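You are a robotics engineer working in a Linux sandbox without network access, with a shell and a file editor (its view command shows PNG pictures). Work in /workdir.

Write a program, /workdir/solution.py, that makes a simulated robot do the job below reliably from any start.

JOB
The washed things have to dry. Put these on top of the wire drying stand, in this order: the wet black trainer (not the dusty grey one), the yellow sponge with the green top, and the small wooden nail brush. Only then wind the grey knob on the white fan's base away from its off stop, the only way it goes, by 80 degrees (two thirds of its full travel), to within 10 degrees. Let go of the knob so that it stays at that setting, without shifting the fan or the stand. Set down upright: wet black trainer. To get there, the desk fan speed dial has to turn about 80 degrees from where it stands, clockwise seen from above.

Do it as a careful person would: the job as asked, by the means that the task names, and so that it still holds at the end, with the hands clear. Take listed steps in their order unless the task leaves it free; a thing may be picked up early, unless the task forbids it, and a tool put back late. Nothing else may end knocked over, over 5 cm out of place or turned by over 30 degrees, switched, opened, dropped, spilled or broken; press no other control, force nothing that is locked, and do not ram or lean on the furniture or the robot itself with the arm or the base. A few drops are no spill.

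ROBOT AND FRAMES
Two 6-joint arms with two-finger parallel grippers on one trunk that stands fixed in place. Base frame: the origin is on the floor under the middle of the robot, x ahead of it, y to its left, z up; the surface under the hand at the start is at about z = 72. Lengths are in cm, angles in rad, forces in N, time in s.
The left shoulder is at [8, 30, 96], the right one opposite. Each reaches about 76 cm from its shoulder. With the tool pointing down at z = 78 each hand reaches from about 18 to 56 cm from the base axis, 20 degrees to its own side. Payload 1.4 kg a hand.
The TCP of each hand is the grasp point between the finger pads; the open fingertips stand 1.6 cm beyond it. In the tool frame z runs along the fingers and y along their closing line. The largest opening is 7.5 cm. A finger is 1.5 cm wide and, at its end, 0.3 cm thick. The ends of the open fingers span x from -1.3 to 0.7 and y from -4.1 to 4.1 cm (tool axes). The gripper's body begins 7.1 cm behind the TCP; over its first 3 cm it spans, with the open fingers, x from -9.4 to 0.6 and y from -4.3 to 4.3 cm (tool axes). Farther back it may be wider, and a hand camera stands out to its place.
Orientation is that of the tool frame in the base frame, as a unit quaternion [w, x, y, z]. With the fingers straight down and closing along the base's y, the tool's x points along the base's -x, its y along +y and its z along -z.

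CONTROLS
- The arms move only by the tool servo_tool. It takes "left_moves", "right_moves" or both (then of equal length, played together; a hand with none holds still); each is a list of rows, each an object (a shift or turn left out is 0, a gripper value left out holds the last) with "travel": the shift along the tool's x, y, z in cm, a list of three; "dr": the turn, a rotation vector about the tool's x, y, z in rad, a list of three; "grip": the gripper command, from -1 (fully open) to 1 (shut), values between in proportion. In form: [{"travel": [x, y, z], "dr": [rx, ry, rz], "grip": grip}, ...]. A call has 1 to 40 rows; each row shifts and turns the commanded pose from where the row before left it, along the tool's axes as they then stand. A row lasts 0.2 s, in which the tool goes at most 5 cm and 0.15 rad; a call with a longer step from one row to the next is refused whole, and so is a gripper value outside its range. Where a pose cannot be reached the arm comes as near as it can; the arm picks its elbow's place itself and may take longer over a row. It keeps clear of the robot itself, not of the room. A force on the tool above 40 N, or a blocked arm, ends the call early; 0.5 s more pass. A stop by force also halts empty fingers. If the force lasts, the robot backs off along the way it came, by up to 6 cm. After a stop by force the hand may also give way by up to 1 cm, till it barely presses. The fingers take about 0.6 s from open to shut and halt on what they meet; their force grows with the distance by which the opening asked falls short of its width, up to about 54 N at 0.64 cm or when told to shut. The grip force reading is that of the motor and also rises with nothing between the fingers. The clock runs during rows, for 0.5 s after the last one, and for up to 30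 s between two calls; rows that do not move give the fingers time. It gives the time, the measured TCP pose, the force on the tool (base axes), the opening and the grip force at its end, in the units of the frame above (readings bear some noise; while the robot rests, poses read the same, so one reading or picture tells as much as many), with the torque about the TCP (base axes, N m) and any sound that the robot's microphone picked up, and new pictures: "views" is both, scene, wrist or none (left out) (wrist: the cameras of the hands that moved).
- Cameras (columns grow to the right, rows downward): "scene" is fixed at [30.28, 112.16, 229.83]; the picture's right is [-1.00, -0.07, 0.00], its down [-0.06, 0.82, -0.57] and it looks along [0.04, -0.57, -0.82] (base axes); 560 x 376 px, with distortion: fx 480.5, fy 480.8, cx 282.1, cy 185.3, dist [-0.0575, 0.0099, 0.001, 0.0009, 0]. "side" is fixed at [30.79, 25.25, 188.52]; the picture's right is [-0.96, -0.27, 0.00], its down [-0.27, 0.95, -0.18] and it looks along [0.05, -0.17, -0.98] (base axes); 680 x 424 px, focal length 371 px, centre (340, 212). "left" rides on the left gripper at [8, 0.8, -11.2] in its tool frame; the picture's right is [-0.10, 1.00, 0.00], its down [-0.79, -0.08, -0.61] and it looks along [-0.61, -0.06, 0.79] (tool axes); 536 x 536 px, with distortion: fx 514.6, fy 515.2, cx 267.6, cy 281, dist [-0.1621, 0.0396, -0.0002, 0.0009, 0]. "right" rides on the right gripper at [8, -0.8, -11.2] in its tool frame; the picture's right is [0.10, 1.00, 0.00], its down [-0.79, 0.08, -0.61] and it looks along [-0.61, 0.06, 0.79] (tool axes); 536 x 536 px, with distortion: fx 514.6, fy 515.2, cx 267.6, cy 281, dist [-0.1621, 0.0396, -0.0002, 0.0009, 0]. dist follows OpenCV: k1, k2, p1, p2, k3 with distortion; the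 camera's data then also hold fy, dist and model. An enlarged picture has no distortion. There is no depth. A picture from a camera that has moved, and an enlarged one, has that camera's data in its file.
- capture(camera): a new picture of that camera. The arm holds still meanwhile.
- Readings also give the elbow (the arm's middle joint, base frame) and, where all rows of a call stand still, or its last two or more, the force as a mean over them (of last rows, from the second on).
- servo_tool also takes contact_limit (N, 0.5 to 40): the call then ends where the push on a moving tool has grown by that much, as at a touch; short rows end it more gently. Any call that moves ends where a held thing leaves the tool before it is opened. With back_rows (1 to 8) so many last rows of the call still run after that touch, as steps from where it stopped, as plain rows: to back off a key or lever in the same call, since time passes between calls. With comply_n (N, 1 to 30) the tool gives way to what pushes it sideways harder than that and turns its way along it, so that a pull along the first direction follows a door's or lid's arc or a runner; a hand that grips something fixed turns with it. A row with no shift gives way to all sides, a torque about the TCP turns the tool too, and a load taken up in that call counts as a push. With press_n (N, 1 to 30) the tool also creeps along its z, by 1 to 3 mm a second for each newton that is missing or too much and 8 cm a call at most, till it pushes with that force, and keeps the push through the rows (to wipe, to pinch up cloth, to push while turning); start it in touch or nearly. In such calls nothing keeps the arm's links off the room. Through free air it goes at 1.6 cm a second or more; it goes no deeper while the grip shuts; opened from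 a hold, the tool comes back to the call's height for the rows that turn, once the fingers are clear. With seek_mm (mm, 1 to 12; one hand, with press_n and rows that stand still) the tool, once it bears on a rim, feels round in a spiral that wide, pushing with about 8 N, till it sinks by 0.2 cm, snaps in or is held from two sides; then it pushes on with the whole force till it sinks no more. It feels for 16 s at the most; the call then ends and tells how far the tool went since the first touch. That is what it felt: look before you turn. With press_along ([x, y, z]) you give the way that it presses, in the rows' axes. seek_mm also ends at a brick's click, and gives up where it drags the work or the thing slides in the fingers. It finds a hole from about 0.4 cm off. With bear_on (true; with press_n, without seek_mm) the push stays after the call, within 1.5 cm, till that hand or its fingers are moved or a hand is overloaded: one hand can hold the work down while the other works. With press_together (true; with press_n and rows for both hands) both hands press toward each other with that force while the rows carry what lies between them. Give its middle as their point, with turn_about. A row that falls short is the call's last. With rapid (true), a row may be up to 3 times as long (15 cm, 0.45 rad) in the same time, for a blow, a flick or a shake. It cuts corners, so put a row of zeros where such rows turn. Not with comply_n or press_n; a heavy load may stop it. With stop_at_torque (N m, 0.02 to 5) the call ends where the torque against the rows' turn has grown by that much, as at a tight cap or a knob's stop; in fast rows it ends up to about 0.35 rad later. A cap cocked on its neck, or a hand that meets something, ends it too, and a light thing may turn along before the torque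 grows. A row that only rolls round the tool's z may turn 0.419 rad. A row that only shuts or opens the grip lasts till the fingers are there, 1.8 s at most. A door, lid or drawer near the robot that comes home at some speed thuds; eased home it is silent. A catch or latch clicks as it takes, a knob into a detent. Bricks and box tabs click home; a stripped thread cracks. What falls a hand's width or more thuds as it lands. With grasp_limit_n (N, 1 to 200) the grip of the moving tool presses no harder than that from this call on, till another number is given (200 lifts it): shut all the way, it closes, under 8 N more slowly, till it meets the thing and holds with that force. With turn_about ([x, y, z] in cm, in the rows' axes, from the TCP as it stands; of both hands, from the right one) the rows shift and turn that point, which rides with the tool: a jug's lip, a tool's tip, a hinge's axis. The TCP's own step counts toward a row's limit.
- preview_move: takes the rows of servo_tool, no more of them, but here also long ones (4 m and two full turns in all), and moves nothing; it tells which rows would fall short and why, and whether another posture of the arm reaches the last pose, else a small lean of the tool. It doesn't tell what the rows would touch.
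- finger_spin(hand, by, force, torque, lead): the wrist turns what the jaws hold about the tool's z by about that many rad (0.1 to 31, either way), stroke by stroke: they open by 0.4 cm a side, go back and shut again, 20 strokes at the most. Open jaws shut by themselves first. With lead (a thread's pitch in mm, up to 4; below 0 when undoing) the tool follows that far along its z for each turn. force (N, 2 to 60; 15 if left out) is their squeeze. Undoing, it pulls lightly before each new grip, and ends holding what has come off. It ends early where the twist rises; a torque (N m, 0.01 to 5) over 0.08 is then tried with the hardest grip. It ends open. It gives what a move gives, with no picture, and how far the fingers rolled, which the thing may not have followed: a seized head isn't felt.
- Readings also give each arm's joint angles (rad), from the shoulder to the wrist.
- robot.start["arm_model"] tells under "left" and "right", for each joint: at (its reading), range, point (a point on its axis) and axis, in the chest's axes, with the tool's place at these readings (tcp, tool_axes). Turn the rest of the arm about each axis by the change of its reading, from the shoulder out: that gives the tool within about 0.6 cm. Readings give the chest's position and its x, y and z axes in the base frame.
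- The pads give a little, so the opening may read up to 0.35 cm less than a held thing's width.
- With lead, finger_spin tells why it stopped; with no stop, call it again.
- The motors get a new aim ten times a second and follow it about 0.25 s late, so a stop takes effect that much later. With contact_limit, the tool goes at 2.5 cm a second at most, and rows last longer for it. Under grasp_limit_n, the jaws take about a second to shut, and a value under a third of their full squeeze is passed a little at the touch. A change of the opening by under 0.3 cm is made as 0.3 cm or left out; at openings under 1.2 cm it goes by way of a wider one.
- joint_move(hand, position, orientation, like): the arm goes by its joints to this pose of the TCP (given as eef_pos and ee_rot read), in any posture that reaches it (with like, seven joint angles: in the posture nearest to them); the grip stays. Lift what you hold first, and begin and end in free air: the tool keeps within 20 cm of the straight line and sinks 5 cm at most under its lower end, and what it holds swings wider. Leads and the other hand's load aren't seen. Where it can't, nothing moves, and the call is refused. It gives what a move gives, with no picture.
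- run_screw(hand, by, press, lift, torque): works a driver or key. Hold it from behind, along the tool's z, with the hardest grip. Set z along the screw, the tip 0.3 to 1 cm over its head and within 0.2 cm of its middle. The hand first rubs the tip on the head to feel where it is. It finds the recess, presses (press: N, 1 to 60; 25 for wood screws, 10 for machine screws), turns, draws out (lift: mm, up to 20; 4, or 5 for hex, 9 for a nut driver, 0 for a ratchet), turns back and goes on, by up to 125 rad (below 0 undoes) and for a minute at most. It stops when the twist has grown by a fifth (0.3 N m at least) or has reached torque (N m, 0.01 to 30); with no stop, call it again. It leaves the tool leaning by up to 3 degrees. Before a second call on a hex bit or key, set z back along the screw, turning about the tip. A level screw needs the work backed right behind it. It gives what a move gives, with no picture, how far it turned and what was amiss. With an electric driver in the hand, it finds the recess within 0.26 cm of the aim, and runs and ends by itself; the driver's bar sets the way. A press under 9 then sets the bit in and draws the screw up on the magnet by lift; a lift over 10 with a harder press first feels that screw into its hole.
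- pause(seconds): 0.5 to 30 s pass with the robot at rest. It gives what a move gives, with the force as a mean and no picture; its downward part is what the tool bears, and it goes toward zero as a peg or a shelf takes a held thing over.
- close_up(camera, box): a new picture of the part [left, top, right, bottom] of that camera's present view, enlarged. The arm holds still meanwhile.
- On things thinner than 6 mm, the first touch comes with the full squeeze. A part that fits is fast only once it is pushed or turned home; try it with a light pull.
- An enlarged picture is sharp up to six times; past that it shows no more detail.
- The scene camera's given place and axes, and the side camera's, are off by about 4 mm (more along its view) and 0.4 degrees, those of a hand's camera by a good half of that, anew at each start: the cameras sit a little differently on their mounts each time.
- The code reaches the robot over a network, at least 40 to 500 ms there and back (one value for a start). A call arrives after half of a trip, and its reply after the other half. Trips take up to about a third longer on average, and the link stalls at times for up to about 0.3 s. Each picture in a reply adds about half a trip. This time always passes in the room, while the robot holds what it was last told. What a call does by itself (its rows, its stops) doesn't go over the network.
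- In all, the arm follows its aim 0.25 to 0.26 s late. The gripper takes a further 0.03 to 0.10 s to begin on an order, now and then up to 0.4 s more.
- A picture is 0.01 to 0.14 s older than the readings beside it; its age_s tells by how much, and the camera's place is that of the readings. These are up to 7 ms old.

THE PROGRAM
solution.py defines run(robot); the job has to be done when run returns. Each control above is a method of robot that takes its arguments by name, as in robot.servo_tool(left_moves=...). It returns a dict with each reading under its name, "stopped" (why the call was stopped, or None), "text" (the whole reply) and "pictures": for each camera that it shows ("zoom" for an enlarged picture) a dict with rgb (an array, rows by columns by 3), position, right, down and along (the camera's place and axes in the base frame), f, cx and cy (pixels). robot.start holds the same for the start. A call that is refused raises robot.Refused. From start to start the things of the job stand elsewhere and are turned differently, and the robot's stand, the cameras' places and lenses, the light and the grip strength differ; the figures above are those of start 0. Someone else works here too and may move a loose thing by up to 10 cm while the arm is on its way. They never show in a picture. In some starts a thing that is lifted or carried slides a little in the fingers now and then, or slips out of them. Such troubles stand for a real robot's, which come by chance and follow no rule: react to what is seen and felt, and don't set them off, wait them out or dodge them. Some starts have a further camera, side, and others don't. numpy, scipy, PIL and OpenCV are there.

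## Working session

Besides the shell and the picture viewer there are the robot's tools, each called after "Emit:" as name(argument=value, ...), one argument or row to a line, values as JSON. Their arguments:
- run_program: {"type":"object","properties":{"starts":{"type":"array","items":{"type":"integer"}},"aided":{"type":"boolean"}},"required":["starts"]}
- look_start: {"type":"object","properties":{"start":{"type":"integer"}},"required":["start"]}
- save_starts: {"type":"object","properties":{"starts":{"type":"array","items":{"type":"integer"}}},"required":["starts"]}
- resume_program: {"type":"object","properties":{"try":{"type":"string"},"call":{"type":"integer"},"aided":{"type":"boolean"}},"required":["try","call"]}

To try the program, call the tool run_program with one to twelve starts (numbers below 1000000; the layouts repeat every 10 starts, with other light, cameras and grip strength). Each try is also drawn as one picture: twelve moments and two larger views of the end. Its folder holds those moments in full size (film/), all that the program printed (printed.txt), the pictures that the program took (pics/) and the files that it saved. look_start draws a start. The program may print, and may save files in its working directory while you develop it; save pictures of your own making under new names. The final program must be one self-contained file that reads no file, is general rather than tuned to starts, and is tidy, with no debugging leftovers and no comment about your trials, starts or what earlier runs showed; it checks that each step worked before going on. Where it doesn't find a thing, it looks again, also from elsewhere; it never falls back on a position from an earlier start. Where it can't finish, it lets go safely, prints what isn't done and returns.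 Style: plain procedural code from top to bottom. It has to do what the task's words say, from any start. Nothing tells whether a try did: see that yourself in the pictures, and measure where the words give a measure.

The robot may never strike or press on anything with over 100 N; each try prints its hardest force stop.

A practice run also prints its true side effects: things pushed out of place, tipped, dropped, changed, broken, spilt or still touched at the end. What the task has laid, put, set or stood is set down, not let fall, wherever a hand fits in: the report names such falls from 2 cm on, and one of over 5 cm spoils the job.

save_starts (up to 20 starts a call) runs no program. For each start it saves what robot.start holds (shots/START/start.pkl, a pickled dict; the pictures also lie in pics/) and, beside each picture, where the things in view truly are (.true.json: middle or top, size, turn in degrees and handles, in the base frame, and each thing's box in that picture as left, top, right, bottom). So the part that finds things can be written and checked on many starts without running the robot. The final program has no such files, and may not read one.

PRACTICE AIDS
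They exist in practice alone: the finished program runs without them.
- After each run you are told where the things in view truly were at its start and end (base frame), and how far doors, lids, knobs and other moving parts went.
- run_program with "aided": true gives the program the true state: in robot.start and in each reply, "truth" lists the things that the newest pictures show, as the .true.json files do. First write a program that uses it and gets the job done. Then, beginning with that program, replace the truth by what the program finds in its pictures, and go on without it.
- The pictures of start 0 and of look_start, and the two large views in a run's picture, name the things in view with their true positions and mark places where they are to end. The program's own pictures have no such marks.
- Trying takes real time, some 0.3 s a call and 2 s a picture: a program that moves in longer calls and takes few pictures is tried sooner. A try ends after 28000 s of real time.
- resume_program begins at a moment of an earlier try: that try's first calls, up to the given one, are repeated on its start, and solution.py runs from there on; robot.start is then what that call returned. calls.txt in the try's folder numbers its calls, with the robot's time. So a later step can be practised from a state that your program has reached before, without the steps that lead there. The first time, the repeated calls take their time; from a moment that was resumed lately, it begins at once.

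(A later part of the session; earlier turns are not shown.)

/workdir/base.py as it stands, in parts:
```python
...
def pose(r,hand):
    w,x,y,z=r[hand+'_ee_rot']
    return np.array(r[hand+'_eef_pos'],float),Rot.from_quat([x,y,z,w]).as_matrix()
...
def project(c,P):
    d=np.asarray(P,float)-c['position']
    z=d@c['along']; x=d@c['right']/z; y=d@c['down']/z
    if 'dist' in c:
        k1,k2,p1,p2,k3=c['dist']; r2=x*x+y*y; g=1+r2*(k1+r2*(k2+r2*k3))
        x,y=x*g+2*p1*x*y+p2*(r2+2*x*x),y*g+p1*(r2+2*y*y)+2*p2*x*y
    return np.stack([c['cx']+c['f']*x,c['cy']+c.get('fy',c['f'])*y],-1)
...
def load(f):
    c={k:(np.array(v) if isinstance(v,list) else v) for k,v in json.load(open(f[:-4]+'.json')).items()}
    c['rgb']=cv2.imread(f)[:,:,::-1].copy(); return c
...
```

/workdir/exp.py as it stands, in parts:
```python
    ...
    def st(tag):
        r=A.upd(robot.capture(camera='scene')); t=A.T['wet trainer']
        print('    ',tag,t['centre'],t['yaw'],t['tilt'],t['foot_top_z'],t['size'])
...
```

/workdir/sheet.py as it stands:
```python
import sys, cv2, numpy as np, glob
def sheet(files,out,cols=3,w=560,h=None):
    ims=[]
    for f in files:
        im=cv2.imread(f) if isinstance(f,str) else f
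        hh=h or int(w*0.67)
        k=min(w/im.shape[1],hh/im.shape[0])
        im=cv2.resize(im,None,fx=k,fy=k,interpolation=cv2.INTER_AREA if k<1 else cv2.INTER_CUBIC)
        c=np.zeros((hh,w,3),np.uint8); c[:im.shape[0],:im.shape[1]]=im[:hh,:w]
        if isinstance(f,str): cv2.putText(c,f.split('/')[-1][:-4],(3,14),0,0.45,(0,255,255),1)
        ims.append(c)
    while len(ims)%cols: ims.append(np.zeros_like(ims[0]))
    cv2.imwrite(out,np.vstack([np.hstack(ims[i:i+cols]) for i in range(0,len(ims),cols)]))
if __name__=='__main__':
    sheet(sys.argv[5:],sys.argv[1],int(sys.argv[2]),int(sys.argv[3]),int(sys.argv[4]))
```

View /workdir/start0/pics/000_scene.png

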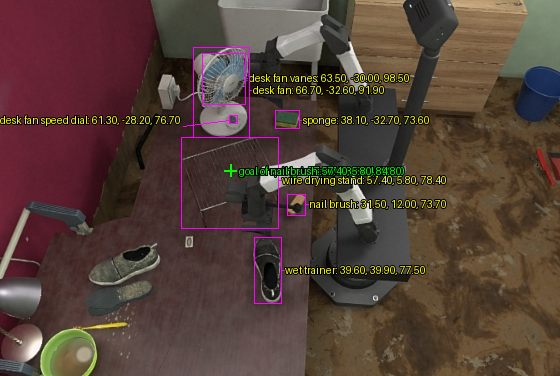

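View /workdir/v/a.png

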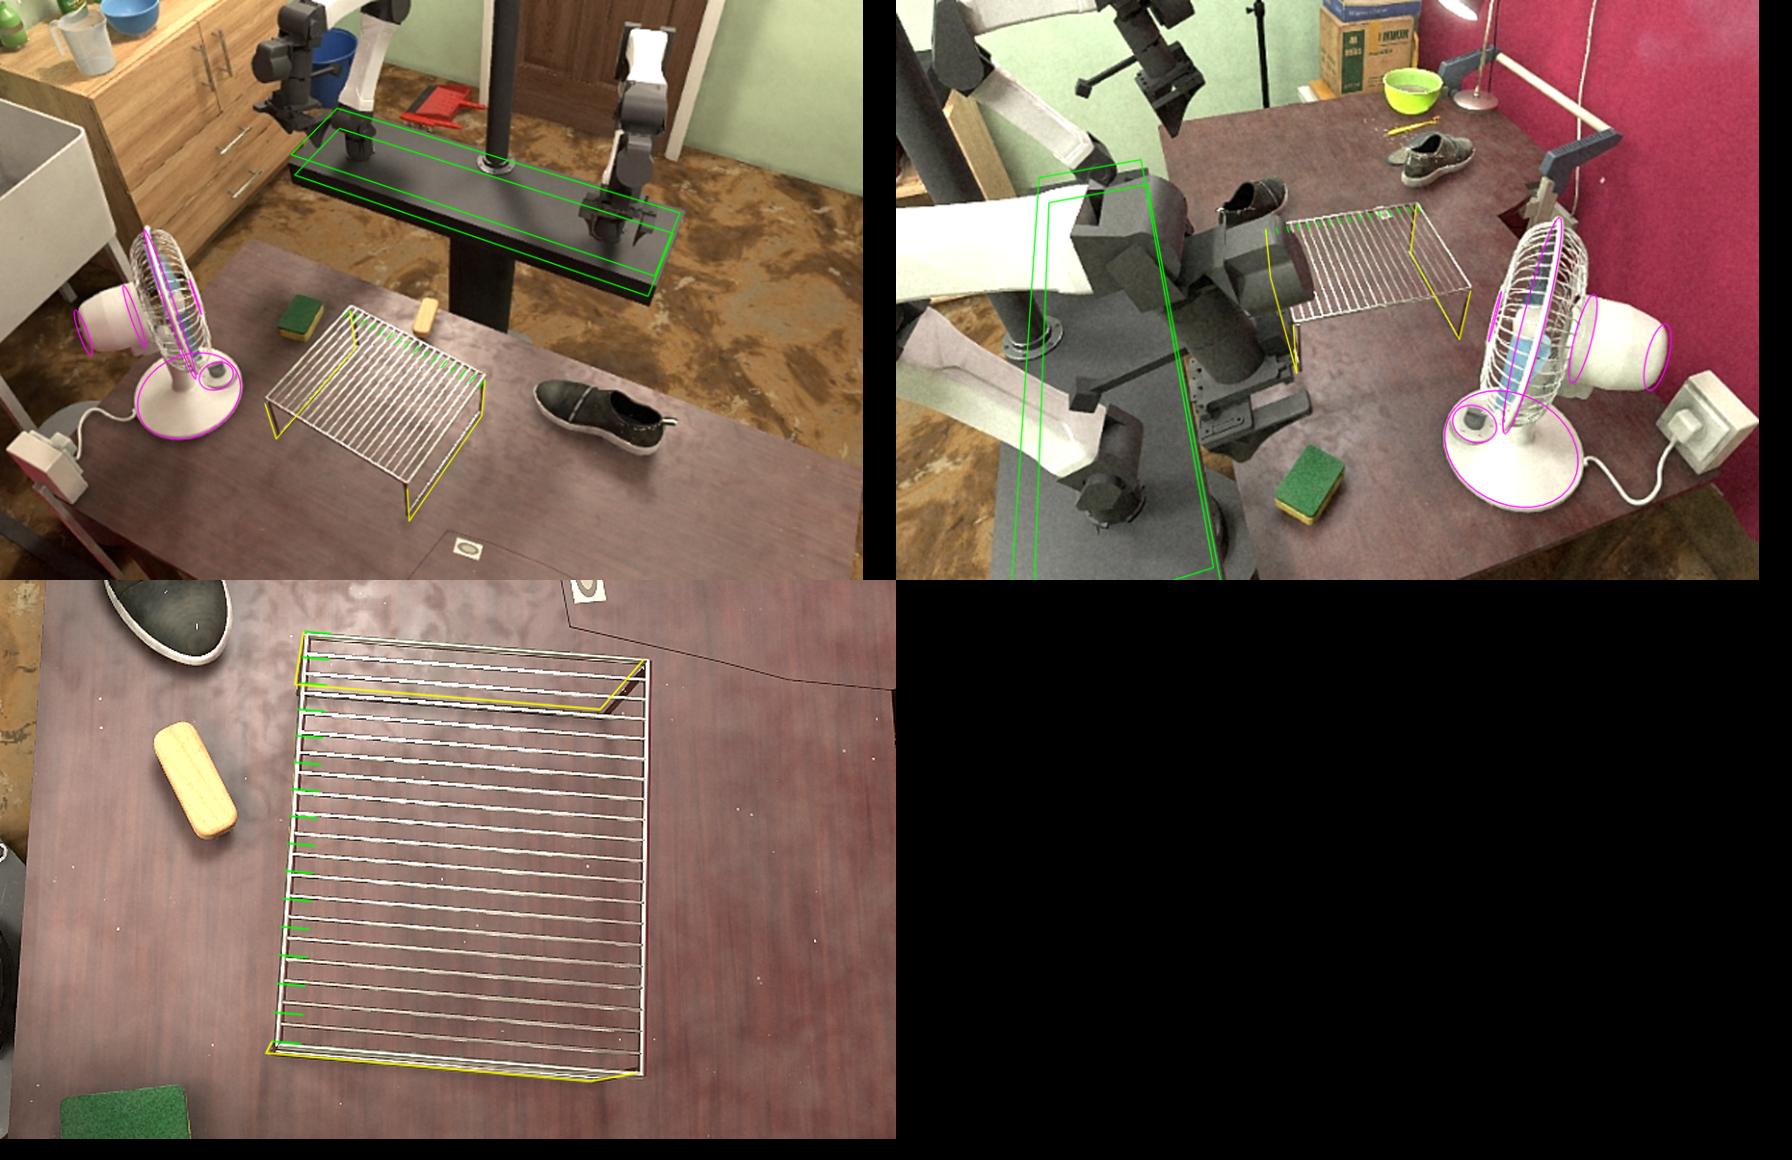

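View /workdir/v/b.png

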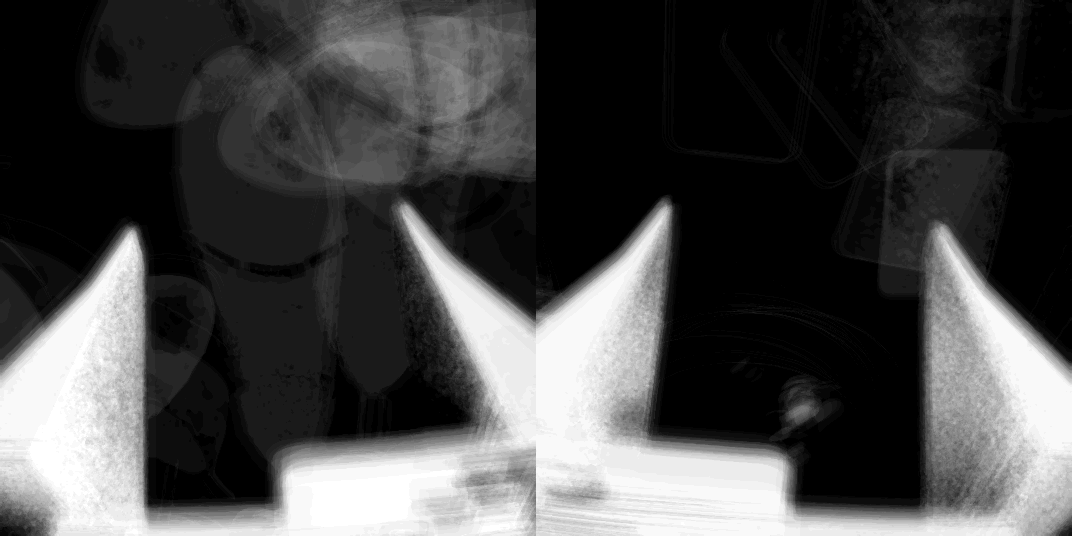

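```bash
cd /workdir
python3 - <<'E'
import json,pickle,numpy as np
for i in range(10):
    T={}
    for c in ('scene','side','left','right'):
        for t in json.load(open(f'shots/{i}/pics/000_{c}.true.json'))['things']:
            if 'centre' in t: T[t['name']]=t
    s=pickle.load(open(f'shots/{i}/start.pkl','rb'))
    def f(n):
        t=T.get(n); 
        return '%s %s'%(t['centre'][:2],t.get('yaw','')) if t else None
    print(i,s['chest position'],'T',f('wet trainer'),'S',f('sponge'),'B',f('nail brush'),'St',f('wire drying stand'),'K',f('desk fan speed dial'))
print(s.keys(), s['pictures']['left'].keys())
E
```

```text
0 [-0.01, -0.0, 96.01] T [39.6, 39.9] -78.0 S [38.1, -32.7]  B [31.5, 12.0] 63.0 St [57.4, 5.8] -154.0 K [61.3, -28.2] 
1 [-0.01, -0.0, 96.0] T [33.0, 32.4] -66.0 S [34.2, -17.0]  B [38.3, 10.6] 118.0 St [58.2, 3.7] -93.0 K [61.3, -28.2] 
2 [0.01, -0.01, 96.0] T [42.0, 41.7] -95.0 S [46.3, -22.0]  B [35.2, 1.8] 12.0 St [60.4, 4.9] -96.0 K [66.3, -28.2] 
3 [0.01, -0.0, 96.0] T [49.3, 30.1] 180.0 S [33.5, -22.6]  B [28.6, 0.5] 42.0 St [58.8, 0.8] -180.0 K [61.3, -28.2] 
4 [0.0, -0.0, 96.0] T [32.7, 36.1] 26.0 S [29.0, -14.1]  B [27.9, 9.2] -127.0 St [53.4, -0.4] 166.0 K [56.3, -33.2] 
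5 [-0.01, 0.0, 96.01] T [51.5, 33.1] -178.0 S [38.5, -26.2]  B [29.2, 6.0] 65.0 St [53.1, 4.3] -80.0 K [61.3, -28.2] 
6 [0.02, -0.02, 96.0] T [53.0, 39.5] 133.0 S [29.5, -24.0]  B [29.2, 13.4] -105.0 St [49.1, 2.7] 91.0 K [61.3, -28.2] 
7 [-0.01, -0.01, 96.01] T [43.2, 36.4] 170.0 S [44.2, -23.5]  B [36.4, 16.0] 152.0 St [58.0, 5.5] 83.0 K [66.3, -28.2] 
8 [0.01, 0.01, 96.0] T [36.9, 36.9] 47.0 S [30.0, -29.0]  B [24.9, 5.3] 91.0 St [49.9, 3.6] 176.0 K [56.3, -28.2] 
9 [0.0, -0.0, 95.98] T [46.7, 40.6] -136.0 S [28.9, -14.9]  B [29.2, 14.9] 52.0 St [51.6, 4.8] 89.0 K [61.3, -28.2] 
dict_keys(['stopped', 'text', 'time_s', 'left_eef_pos', 'left_ee_rot', 'left_wrist_force', 'left_torque', 'left_grip_width', 'left_grip_force', 'left_joint angles', 'left_elbow', 'right_eef_pos', 'right_ee_rot', 'right_wrist_force', 'right_torque', 'right_grip_width', 'right_grip_force', 'right_joint angles', 'right_elbow', 'chest position', 'chest axes', 'pictures', 'arm_model']) dict_keys(['position', 'right', 'down', 'along', 'f', 'cx', 'cy', 'fy', 'dist', 'model', 'age_s', 'rgb'])
```

```bash
cd /workdir && cat > src/1_head.py <<'E'
"""Put the wet trainer, the sponge and the nail brush on the drying stand, then set the fan's knob.

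Lengths are in cm and angles in rad. Things are found by fitting simple solid models to the
pictures: roughly with the fixed cameras, then finely with the camera of the hand that is to
take them. A thing's "place" is a 4 x 4 matrix. A hand's pose is a "station": x, y, z, heading,
sideways roll and forward lean of the fingers.
"""
from itertools import product
from types import SimpleNamespace

import cv2
import numpy as np
from scipy.spatial import ConvexHull
from scipy.spatial.transform import Rotation

DEG = np.pi / 180
UP = np.array([0.0, 0.0, 1.0])
TABLE_Z = 72.0
STAND_Z = TABLE_Z + 12.8
OPEN = 7.5


class Unfinished(Exception):
    """The job cannot be carried on."""


# ---------------------------------------------------------------- geometry

def unit(angle):
    return np.stack([np.cos(angle), np.sin(angle), 0 * angle], -1)


def wrap(angle, period=2 * np.pi):
    return (angle + period / 2) % period - period / 2


def dot(a, b):
    return (a * b).sum(-1)


def turn(vector):
    return cv2.Rodrigues(np.asarray(vector, float))[0]


def bearing(vector):
    return np.arctan2(vector[..., 1], vector[..., 0])


def place_at(position, axes):
    place = np.eye(4)
    place[:3, :3], place[:3, 3] = axes, position
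    return place


def apply(place, points):
    return np.asarray(points) @ place[:3, :3].T + place[:3, 3]


def nudged(place, change):
    """The place shifted by change[:3] and turned about its own origin by change[3:]."""
    return place_at(place[:3, 3] + change[:3], turn(change[3:]) @ place[:3, :3])


def tool_axes(stations):
    angles = np.asarray(stations)[..., 3:] * [1, 1, -1] + [0, 0, np.pi]
    return Rotation.from_euler("ZXY", angles).as_matrix()


def tool_place(station):
    return place_at(station[:3], tool_axes(station))


def station_of(place):
    heading, roll, pitch = Rotation.from_matrix(place[:3, :3]).as_euler("ZXY")
    return np.array([*place[:3, 3], heading, roll, wrap(np.pi - pitch)])


def raised(stations, height):
    return stations + np.array([0, 0, height, 0, 0, 0])


def route(stations, step):
    """Stations along the straight legs between the given ones, about step cm apart."""
    path = [stations[0]]
    for a, b in zip(stations, stations[1:]):
        length = max(np.linalg.norm((b - a)[:3]), 25 * np.linalg.norm((b - a)[3:]), 0.01)
        path.extend(np.linspace(a, b, int(np.ceil(length / step)) + 1)[1:])
    return np.array(path)


def climb(score, steps, rounds):
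    """Maximise score from zero by trying steps along each parameter, halved in every round."""
    steps = np.array(steps, float)
    x = np.zeros(len(steps))
    best = score(x)
    for _ in range(rounds):
        for _ in range(15):
            before = x
            for move in np.diag(steps)[steps != 0]:
                for trial in (x + move, x - move):
                    value = score(trial)
                    if value > best:
                        x, best = trial, value
                        break
            if x is before:
                break
            value = score(2 * x - before)
            if value > best:
                x, best = 2 * x - before, value
        steps /= 2
    return x, best


E
cat > src/2_shapes.py <<'E'
# ---------------------------------------------------------------- models
# A model is a list of convex parts, each with a colour. Its origin is the middle of its foot.

def block(xs, ys, zs):
    return np.array(list(product(xs, ys, zs)), float)


def rounded(length, width, radius, zs):
    corners = block([radius - length / 2, length / 2 - radius],
                    [radius - width / 2, width / 2 - radius], zs)
    rim = radius * unit(np.arange(12) * 30 * DEG)
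    points = (corners[:, None] + rim).reshape(-1, 3)
    return points[ConvexHull(points).vertices]


def lathe(centre, axis, *sections):
    """A solid of revolution about the x (0) or z (2) axis, from (offset, radius) sections."""
    circle = np.roll(unit(np.arange(16) * 22.5 * DEG), axis + 1, 1)
    return np.vstack([centre + np.eye(3)[axis] * at + radius * circle for at, radius in sections])


def trainer_model():
    # From heel to toe: x, the sole's two edges, the upper's height and its two edges.
    ribs = [(-11.4, -0.9, 0.5, 8.6, -0.3, 0.1), (-10.0, -2.9, 3.0, 8.5, -2.0, 1.6),
            (-7.0, -3.5, 3.5, 7.8, -2.7, 2.6), (-3.5, -3.4, 3.3, 8.0, -2.4, 2.0),
            (-0.5, -3.6, 3.2, 8.8, -2.3, 2.1), (3.0, -4.6, 4.4, 7.1, -1.7, 1.9),
            (6.0, -4.5, 4.7, 5.5, -2.5, 3.1), (9.5, -3.5, 4.2, 5.2, -1.4, 2.5),
            (12.0, -1.9, 3.0, 3.9, -1.0, 2.4), (13.2, 0.2, 1.2, 3.0, -0.3, 0.8)]
    sole, upper = [], []
    for x, right, left, height, top_right, top_left in ribs:
        spring = np.interp(x, [6, 13], [0, 1.1])
        sole.append(block([x], [right, left], [spring, spring + 2]))
        upper.append(np.vstack([block([x], [right, left], [spring + 2]),
                                block([x], [top_right, top_left], [height])]))
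    spans = [(0, 3), (2, 5), (4, 10)]
    opening = rounded(8.6, 4.0, 1.9, [7.9, 8.0]) + [-5.8, 0, 0]
    return ([("white", np.vstack(sole[a:b])) for a, b in spans]
            + [("charcoal", np.vstack(upper[a:b])) for a, b in spans] + [("black", opening)])


MODELS = {
    "trainer": trainer_model(),
    "sponge": [("yellow", rounded(9, 6, 0.6, [0, 2.4])), ("green", rounded(9, 6, 0.6, [2.4, 3.2]))],
    "brush": [("bristle", rounded(8.4, 2.8, 1.0, [0, 1.5])),
              ("wood", rounded(9.5, 3.6, 1.3, [1.5, 3.3]))],
    "stand": [("wire", block([-15.3, 15.3], [-12.8, 12.8], [12.4, 12.8]))],
    # The fan's origin lies under its knob, with x toward the stem.
    "fan": [("white", lathe([6, 0, 0], 2, (0, 10), (1, 10), (3.6, 3))),
            ("white", lathe([0, 0, 0], 2, (1, 3.3), (3.6, 3.3))),
            ("grey", lathe([0, 0, 0], 2, (3.6, 1.55), (5.0, 1.4))),
            ("white", lathe([6.5, 0, 0], 2, (3, 2), (22, 2))),
            ("white", lathe([0, 0, 26.5], 0, (8, 5.5), (14, 5.3), (17.5, 4))),
            ("cage", lathe([0, 0, 26.5], 0, (-1.5, 5), (0, 11), (2.85, 13.4), (7.5, 8)))],
}
CORNERS = {name: np.vstack([part for _, part in model]) for name, model in MODELS.items()}
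TRUNK = [block([-9, 15.5], [-42, 42], [83, 89.3]), block([-7, 7], [-7, 7], [0, 83]),
         block([-8, -1], [-3.5, 3.5], [89, 175])]


def hand_balls(opening):
    """Balls (x, y, z, radius in tool axes) that stand in for the hand; the first six are tips."""
    finger = [(-0.3, 0.2, 1.1, 0.5), (-0.3, 0.5, -1.0, 0.8), (-2.2, 0.5, -1.3, 0.8),
              (-0.6, 0.9, -3.6, 1.2), (-4.6, 0.9, -3.6, 1.2), (-0.8, 1.2, -6.0, 1.5),
              (-8.0, 1.2, -6.2, 1.5)]
    balls = [(x, side * (opening / 2 + y), z, r) for x, y, z, r in finger for side in (1, -1)]
    balls += [(x, y, -8.8, 2.0) for x in (-7.6, -4.4, -1.2) for y in (-3.2, 0, 3.2)]
    balls += [(-4.4, 0, -12.5, 3.4), (-4.4, 0, -17, 3.8), (1.5, 0, -14.5, 1.0),
              (4.8, 0, -12.9, 1.0), (8, 0, -11.2, 1.7)]
    return np.array(balls)


def hand_parts(opening):
    """Convex parts of the hand, in tool axes, that its own camera sees."""
    parts = [block([-9.4, 0.6], [-4.6, 4.6], [-9.5, -7.1])]
    for side in (1, -1):
        inner = side * opening / 2
        parts.append(np.vstack([block([-1.0, 0.4], [inner, inner + side * 0.3], [1.6]),
                                block([-9.4, 0.6], [inner, inner + side * 2.4], [-5.3, -7.1])]))
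    return parts


def arm_posture(hand, stations):
    """Balls for the arm's links at these stations, and the reach (cm) that it has to spare."""
    upper, fore = 26.39, 25.23
    axes = tool_axes(stations)
    wrist = stations[:, :3] - axes @ [4.44, 0, 16.61]
    swing = bearing(wrist - SHOULDERS[hand])
    out, across = unit(swing), unit(swing + np.pi / 2)
    pitch = np.arctan2(dot(axes[..., 2], out), axes[:, 2, 2]) % (2 * np.pi)
    link = np.sin(pitch)[:, None] * out + np.cos(pitch)[:, None] * UP
    back = np.cross(across, link)
    roll = np.arctan2(dot(axes[..., 0], np.cross(axes[..., 2], back)), dot(axes[..., 0], back))
    shoulder, joint = SHOULDERS[hand] + 2 * out, wrist - 7.41 * link
    ahead, above = dot(joint - shoulder, out), (joint - shoulder)[:, 2]
    span = np.hypot(ahead, above)
    bend = np.arccos(np.clip((span ** 2 - upper ** 2 - fore ** 2) / (2 * upper * fore), -1, 1))
    lift = np.arctan2(ahead, above) - np.arctan2(fore * np.sin(bend), upper + fore * np.cos(bend))
    elbow = shoulder + upper * (np.sin(lift)[:, None] * out + np.cos(lift)[:, None] * UP)
    leeway = np.min([1.536 - abs(pitch - lift - bend - 0.241), 2.06 - abs(roll), 2.81 - bend,
                     1.536 + lift, 1.4 - abs(np.arcsin(dot(axes[..., 2], across)))], 0)
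    links = [wrist - 6.5 * back, wrist, *np.linspace(joint, elbow, 6),
             *np.linspace(elbow, shoulder, 6)[1:], shoulder - 4 * UP]
    return np.stack(links, 1), np.minimum(upper + fore - span, 15 * leeway)


E
sed -i 's/^OPEN = 7.5/OPEN = 7.5\nSHOULDERS = {"left": np.array([6.0, 30.0, 96.0]), "right": np.array([6.0, -30.0, 96.0])}\nPARKED = {"left": np.array([21, 33, 100, 10 * DEG, 0, 15 * DEG]),\n          "right": np.array([21, -33, 100, -10 * DEG, 0, 15 * DEG])}/' src/1_head.py
cat > calib1.py <<'E'
exec(open('src/1_head.py').read()+open('src/2_shapes.py').read())
import pickle, base
from sheet import sheet
ims=[]
for i,cam in ((3,'left'),(7,'right'),(4,'side'),(8,'scene'),(0,'scene'),(5,'scene')):
    s=pickle.load(open(f'shots/{i}/start.pkl','rb')); c=s['pictures'][cam]; im=cv2.convertScaleAbs(c['rgb'][:,:,::-1],alpha=1.5)
    for h in('left','right'):
        p,R=base.pose(s,h); T=place_at(p,R); st=station_of(T)
        if cam==h:
            for P in hand_parts(7.5): cv2.polylines(im,[cv2.convexHull(base.project({k:v for k,v in c.items()},apply(T,np.vstack([a+(P[:,None]-a).reshape(-1,3)*t for a in P for t in (0,.3,.6)]))).clip(-300,900).astype(np.int32))],True,(0,255,0),1)
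        elif cam in('side','scene'):
            L,sl=arm_posture(h,st[None]); B=hand_balls(7.5)
            for q,r in [*zip(apply(T,B[:,:3]),B[:,3]),*[(q,3.8) for q in L[0]]]:
                cv2.circle(im,base.project(c,q).astype(int),int(r*c['f']/((q-c['position'])@c['along'])),(0,255,0),1)
    if cam in('side','scene'):
        for P in TRUNK[:2]: cv2.polylines(im,[cv2.convexHull(base.project(c,P).astype(np.int32))],True,(0,255,255),1)
    ims.append(im)
sheet(ims,'v/a.png',3,600,480)
E
python3 calib1.py && echo ok
```

```text
ok
```

View /workdir/v/a.png

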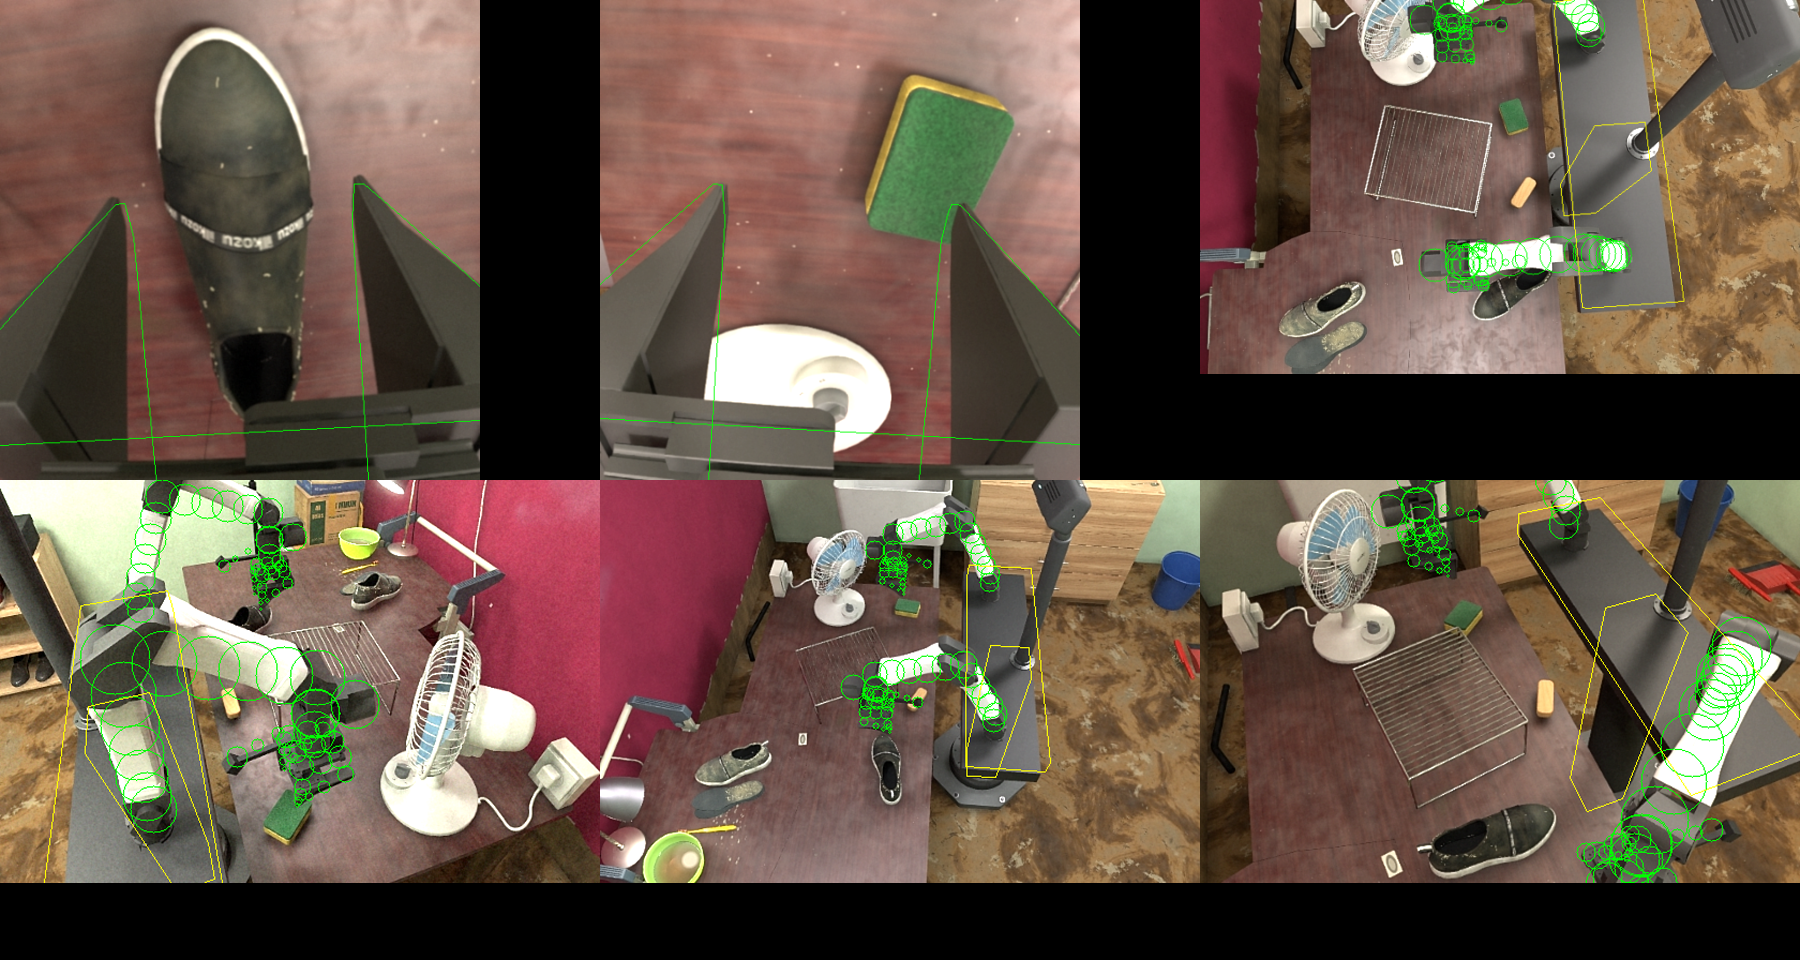

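```bash
cd /workdir && python3 - <<'E'
s=open('src/2_shapes.py').read()
s=s.replace("block([-9.4, 0.6], [-4.6, 4.6], [-9.5, -7.1])","block([-9.4, 0.6], [-4.6, 4.6], [-9.5, -6.2])")
s=s.replace("""TRUNK = [block([-9, 15.5], [-42, 42], [83, 89.3]), block([-7, 7], [-7, 7], [0, 83]),
         block([-8, -1], [-3.5, 3.5], [89, 175])]""","""TRUNK = block([-9, 15.5], [-42, 42], [83, 89.3])""")
open('src/2_shapes.py','w').write(s)
E
cat > src/4_plan.py <<'E'
# ---------------------------------------------------------------- planning

def solids_of(name, place):
    if name == "stand":
        return [apply(place, block([-15.3, 15.3], [-12.8, 12.8], [0, 12.8]))]
    if name == "fan":
        return [apply(place, part) for _, part in MODELS[name]]
    return [apply(place, CORNERS[name])]


def gap_meter(solids):
    """A function that gives the distance from points to the nearest of these convex solids."""
    faces = [np.unique(ConvexHull(solid).equations.round(3), axis=0) for solid in solids]
    firsts = np.cumsum([0] + [len(f) for f in faces[:-1]])
    planes = np.vstack(faces)
    return lambda points: np.maximum.reduceat(
        points @ planes[:, :3].T + planes[:, 3], firsts, axis=-1).min(-1)


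def obstacles(world, without=()):
    return gap_meter([TRUNK] + [solid for name, place in world.places.items()
                                if name not in without for solid in solids_of(name, place)])


def ball_gaps(gap, stations, balls):
    """Gap of each of the hand's balls at each station, to the obstacles and to the table."""
    points = stations[:, None, :3] + balls[:, :3] @ tool_axes(stations).transpose(0, 2, 1)
    return gap(points) - balls[:, 3], points[..., 2] - TABLE_Z - balls[:, 3]


def arm_gaps(gap, hand, stations):
    links, spare = arm_posture(hand, stations)
    return gap(links[:, :5]) - 4.0, spare


def room(gap, hand, stations, balls):
    """The least gap between the obstacles and the hand or arm, over all these stations."""
    return min(ball_gaps(gap, stations, balls)[0].min(), arm_gaps(gap, hand, stations)[0].min())


def load_balls(name, in_hand):
    corners = CORNERS[name][::max(1, len(CORNERS[name]) // 40)]
    return np.column_stack([apply(in_hand, corners), np.zeros(len(corners))])


def plan_path(world, hand, goal, balls, without=()):
    """Stations from where the hand is to the goal, by way of two points that keep it clear."""
    start, gap = station(world, hand), obstacles(world, without)

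    def shortfalls(path):
        to_things, to_table = ball_gaps(gap, path, balls)
        to_arm, spare = arm_gaps(gap, hand, path)
        gaps = np.hstack([np.minimum(to_things, to_table + 1), to_arm, 2 + spare[:, None]])
        wanted = np.minimum(3.5, np.linspace(gaps[0], gaps[-1], len(path)).clip(0.5) + 1)
        return (wanted - gaps).clip(0), gaps[1:-1].min()

    def path_by(vias):
        legs = [start, *vias, goal]
        return np.vstack([np.linspace(a, b, 9)[:-1] for a, b in zip(legs, legs[1:])] + [goal])

    def merit(vias):
        path = path_by(vias)
        length = np.linalg.norm(np.diff(path, axis=0) * [1, 1, 1, 15, 40, 25], axis=1).sum()
        return -(shortfalls(path)[0].max(1) ** 2).sum() - 0.05 * length

    top = max(start[2], goal[2])
    tries = [np.array([raised(a, top + rise - a[2]) for a in np.linspace(start, goal, 11)[picks]])
             for rise in (0, 5, 10, 16) for picks in ([0, 10], [3, 7], [0, 5], [5, 10])]
    vias = max(tries, key=merit)
    leaning = 0 if world.held else 0.2
    change, _ = climb(lambda x: merit(vias + x.reshape(2, 6)), [4, 4, 4, 0.3, 0, leaning] * 2, 2)
    vias = vias + change.reshape(2, 6)
    if shortfalls(route([start, *vias, goal], 1.0))[1] < -0.5:
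        return None
    return [*vias, goal]


def grips(name, place):
    """Ways to take the thing as it lies: (station, opening, width between the pads, merit)."""
    axes, corners = place[:3, :3], apply(place, CORNERS[name])
    if name == "trainer":
        holds = [(apply(place, [-5.5, 2.5 * side, 5.6]), axes[:, 1] * side, 4.4, 0.9)
                 for side in (1, -1)]
        leans = (22, 28, 34, 40)
    else:
        middle = (corners.min(0) + corners.max(0)) / 2
        middle[2] = max(corners[:, 2].min() + 2.3, corners[:, 2].max() - 1.5)
        holds = [(middle, axis, min(OPEN, width + 3), width)
                 for axis, width in zip(axes.T, np.ptp(CORNERS[name], axis=0))
                 if abs(axis[2]) < 0.7 and width < OPEN - 1]
        leans = (0, 10, 20, 28, 35, 42)
    for (point, outward, opening, width), way, lean in product(holds, (1, -1), leans):
        # A trainer that hangs by one wall sags to the other side; the roll makes up for that.
        roll = -5 * DEG * way if name == "trainer" else 0
        heading = wrap(bearing(outward * way) - np.pi / 2)
        yield np.array([*point, heading, roll, lean * DEG]), opening, width, -abs(lean - 24) / 15


def plan_spot(world, name, hand, in_hand, opening, posture):
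    """The best station for setting the thing on the stand with this roll and lean; its merit."""
    stand, load = world.places["stand"], load_balls(name, in_hand)
    grid = apply(stand, block(np.arange(-13, 14, 1.3), np.arange(-11, 12, 1.3), [0]))
    headings = bearing(stand[:3, 3] - SHOULDERS[hand]) + np.arange(-80, 81, 10) * DEG
    spots = np.array([[*point, heading, *posture] for point in grid for heading in headings])
    axes = tool_axes(spots).transpose(0, 2, 1)
    points = load[:, :3] @ axes
    spots[:, 2] = STAND_Z - points[..., 2].min(1)
    points = apply(np.linalg.inv(stand), points + spots[:, None, :3])
    hover = 4.0
    spare = np.minimum(arm_posture(hand, spots)[1], arm_posture(hand, raised(spots, hover))[1])
    inside = ([15.3, 12.8] - abs(points[..., :2])).min((1, 2))
    if name == "trainer":
        # It may jut out a little, and should leave the side toward the right arm free.
        free = apply(np.linalg.inv(stand), stand[:3, 3] + [-6, -9, 0])
        away = np.linalg.norm((points - free)[..., :2], axis=-1).min(1)
        merit = np.minimum(inside, 1.5) + 0.45 * np.minimum(away, 13) - 4
        usable = inside > -1.5
    else:
        merit = 0.8 * np.minimum(inside, 3.5)
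        usable = inside > 1.2
    merit += 0.8 * np.minimum(spare, 2.5)
    order = [i for i in np.argsort(-merit) if usable[i] and spare[i] > 0.7]

    gap = obstacles(world, without=(name, "stand"))
    balls = np.vstack([hand_balls(opening), load])
    knob_hand = np.vstack([apply(tool_place(s), hand_balls(OPEN)[:, :3])
                           for s in knob_stations(world.places["fan"])])
    best, best_merit = None, -np.inf
    for i in order:
        if merit[i] <= best_merit:
            break
        clear = room(gap, hand, np.array([spots[i], raised(spots[i], hover)]), balls)
        middle = apply(stand, points[i].mean(0))
        in_way = max(0, 11 - np.linalg.norm(knob_hand - middle, axis=1).min())
        value = merit[i] - max(0, 3.5 - clear) - in_way
        if clear > 1.2 and value > best_merit:
            best, best_merit = spots[i], value
    return best, best_merit


def plan_grip(world, name, hands):
    """The best way to take the thing for which there is also a spot on the stand."""
    place = world.places[name]
    gap, options = obstacles(world, without=(name,)), []
    for hand, (grip, opening, width, merit) in product(hands, grips(name, place)):
        descent = route([grip, raised(grip, HOVER)], 3)
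        spare = arm_posture(hand, descent)[1].min()
        clear = room(gap, hand, descent, hand_balls(opening)) if spare > 0.5 else 0
        if clear > 0.5:
            merit += 0.5 * min(spare, 3) + 1.2 * min(clear, 3) + (hand == hands[0])
            options.append(SimpleNamespace(hand=hand, station=grip, opening=opening,
                                           width=width, merit=merit))
    best, best_merit = None, -np.inf
    for option in sorted(options, key=lambda o: -o.merit)[:10]:
        in_hand = np.linalg.inv(tool_place(option.station)) @ place
        _, merit = plan_spot(world, name, option.hand, in_hand, option.opening, option.station[4:])
        if option.merit + merit > best_merit:
            best, best_merit = option, option.merit + merit
    return best


def knob_station(fan, back, height, lean, swing=0.0):
    """The hand behind the knob, pointing at it from a heading swung off the fan's axis."""
    heading = bearing(fan[:3, 0]) + swing
    return np.array([*(fan[:3, 3] - back * unit(heading) + height * UP), heading, 0, lean * DEG])


def knob_stations(fan):
    return [knob_station(fan, 1.0, 5.2, 64, swing * DEG) for swing in (-12, 12)] + [
        knob_station(fan, 5, 5.5, 62), knob_station(fan, 12, 12, 25)]


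HOVER = 8.0
E
cat > mc.py <<'E'
import sys,time,json
exec(''.join(open('src/'+f).read() for f in('1_head.py','2_shapes.py','4_plan.py')))
from sheet import sheet
def station(w,h): return w.at[h]
def truth(i):
    T={}
    for c in ('scene','side'):
        for t in json.load(open(f'shots/{i}/pics/000_{c}.true.json'))['things']:
            if 'centre' in t: T[t['name']]=t
    return T
def places(T):
    P={}
    for n,k in (('trainer','wet trainer'),('brush','nail brush'),('stand','wire drying stand')):
        P[n]=place_at([*T[k]['centre'][:2],72],turn(UP*T[k]['yaw']*DEG))
    c=np.array(T['sponge']['corners']); P['sponge']=place_at([*T['sponge']['centre'][:2],72],turn(UP*bearing(c[0]-c[1])))
    P['fan']=place_at([*T['desk fan speed dial']['centre'][:2],72],turn(UP*-39*DEG)); return P
def draw(im,P,col): cv2.polylines(im,[cv2.convexHull((np.c_[55-P[:,1],85-P[:,0]]*4).astype(np.int32))],True,col,1)
ims=[]; rng=np.random.default_rng(int(sys.argv[2]))
for i in range(int(sys.argv[1])):
    P=places(truth(i%10)); im=np.zeros((290,420,3),np.uint8)
    if i>=10:
        for n in('trainer','sponge','brush','stand'):
            for k in range(100):
                s=2 if n=='stand' else 6
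                Q=nudged(P[n],np.r_[rng.uniform(-s,s,2),0,0,0,rng.uniform(-3.2,3.2)])
                w=SimpleNamespace(places=P); C=apply(Q,CORNERS[n]*[1,1,0.1])
                if obstacles(w,(n,))(C).min()>2 and C[:,0].min()>21 and gap_meter(solids_of(n,Q))(np.vstack([apply(P[m],CORNERS[m]) for m in P if m!=n])).min()>2: P[n]=Q; break
    w=SimpleNamespace(places=P,at=dict(PARKED),held=None); out=[]; t0=time.time()
    for n in P:
        for S in solids_of(n,P[n]): draw(im,S,(150,150,150))
    for n,hands in (('trainer',('left',)),('sponge',('right','left')),('brush',('left','right'))):
        g=plan_grip(w,n,hands)
        if g is None: out.append(n+' NO GRIP'); break
        B=hand_balls(g.opening); p1=plan_path(w,g.hand,raised(g.station,HOVER),B)
        ih=np.linalg.inv(tool_place(g.station))@P[n]; sp,m=plan_spot(w,n,g.hand,ih,g.opening,g.station[4:])
        w.at[g.hand]=raised(g.station,4); w.held=n
        p2=plan_path(w,g.hand,raised(sp,4),np.vstack([B,load_balls(n,ih)]),(n,)); w.held=None
        P[n]=tool_place(sp)@ih; draw(im,apply(P[n],CORNERS[n]),(0,255,0))
        for s in(g.station,sp): draw(im,apply(tool_place(s),B[:,:3]),(0,128,255) if g.hand=='left' else (255,128,0))
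        if p2: cv2.polylines(im,[(np.array([[55-s[1],85-s[0]] for s in [g.station,*p2]])*4).astype(np.int32)],False,(0,0,255))
        w.at[g.hand]=raised(sp,6); p3=plan_path(w,g.hand,PARKED[g.hand],B); w.at=dict(PARKED)
        out.append('%s %s l%d g%.1f m%.1f z%s%s'%(n[:2],g.hand[0],round(g.station[5]/DEG),g.merit,m,p2 and round(max(s[2] for s in p2)),'' if p1 and p2 and p3 else ' PATH %s'%[bool(p) for p in(p1,p2,p3)]))
    K=np.array(knob_stations(P['fan'])); gp=obstacles(w,('fan',))
    draw(im,apply(tool_place(K[2]),hand_balls(4.2)[:,:3]),(255,0,255))
    print(i,*out,'knob',[round(room(gp,'right',k[None],hand_balls(4.2)),1).item() for k in K],arm_posture('right',K)[1].min().round(1),'%.0fs'%(time.time()-t0),sep=' | ',flush=True)
    cv2.putText(im,str(i),(3,14),0,.5,(255,255,255)); ims.append(im)
sheet(ims[-12:],'v/a.png',4,420,290)
E
python3 mc.py 10 0
```

```text
0 | tr l l22 g6.0 m4.0 z94 | sp r l28 g5.8 m4.4 z91 | br l l10 g3.1 m1.1 z99 | knob | [1.7, 4.2, 0.4, 4.0] | 6.5 | 7s
1 | tr l l22 g6.0 m4.5 z94 | sp r l28 g5.8 m4.8 z91 | brush NO GRIP | knob | [2.0, 5.9, 2.1, 4.1] | 6.5 | 6s
2 | tr l l40 g5.0 m1.7 z94 | sp r l35 g5.4 m4.8 z91 | br r l42 g3.9 m-0.2 z101 | knob | [3.0, 7.1, 3.4, 4.3] | 4.2 | 5s
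3 | tr l l40 g5.0 m3.3 z94 | sp r l28 g5.8 m4.8 z92 | brush NO GRIP | knob | [1.2, 5.2, 1.1, 3.5] | 6.5 | 6s
4 | tr l l22 g4.2 m5.3 z94 | sp r l10 g4.1 m4.5 z92 | br r l35 g4.2 m3.8 z101 | knob | [4.2, 10.1, 5.4, 6.5] | 7.3 | 14s
5 | tr l l34 g5.4 m4.7 z94 | sp r l28 g5.8 m4.8 z91 | br r l35 g4.4 m1.7 z111 | knob | [1.8, 5.7, 0.8, 4.1] | 6.5 | 14s
6 | tr l l34 g5.4 m5.0 z94 | sp r l10 g5.1 m3.7 z94 | br r l42 g1.0 m1.2 z99 | knob | [0.7, 5.2, 0.5, 3.4] | 6.5 | 12s
7 | tr l l40 g5.0 m3.5 z94 | sp r l28 g5.8 m4.5 z91 | brush NO GRIP | knob | [3.4, 7.4, 3.8, 4.3] | 4.2 | 7s
8 | tr l l22 g6.0 m5.4 z94 | sp r l20 g5.8 m4.8 z91 | br r l35 g4.4 m4.1 z101 | knob | [3.6, 8.0, 4.4, 4.3] | 6.2 | 10s
9 | tr l l34 g5.4 m5.2 z94 | sp r l20 g5.8 m4.8 z91 | br r l35 g4.2 m3.6 z96 | knob | [2.8, 6.7, 2.7, 4.3] | 6.5 | 12s
```

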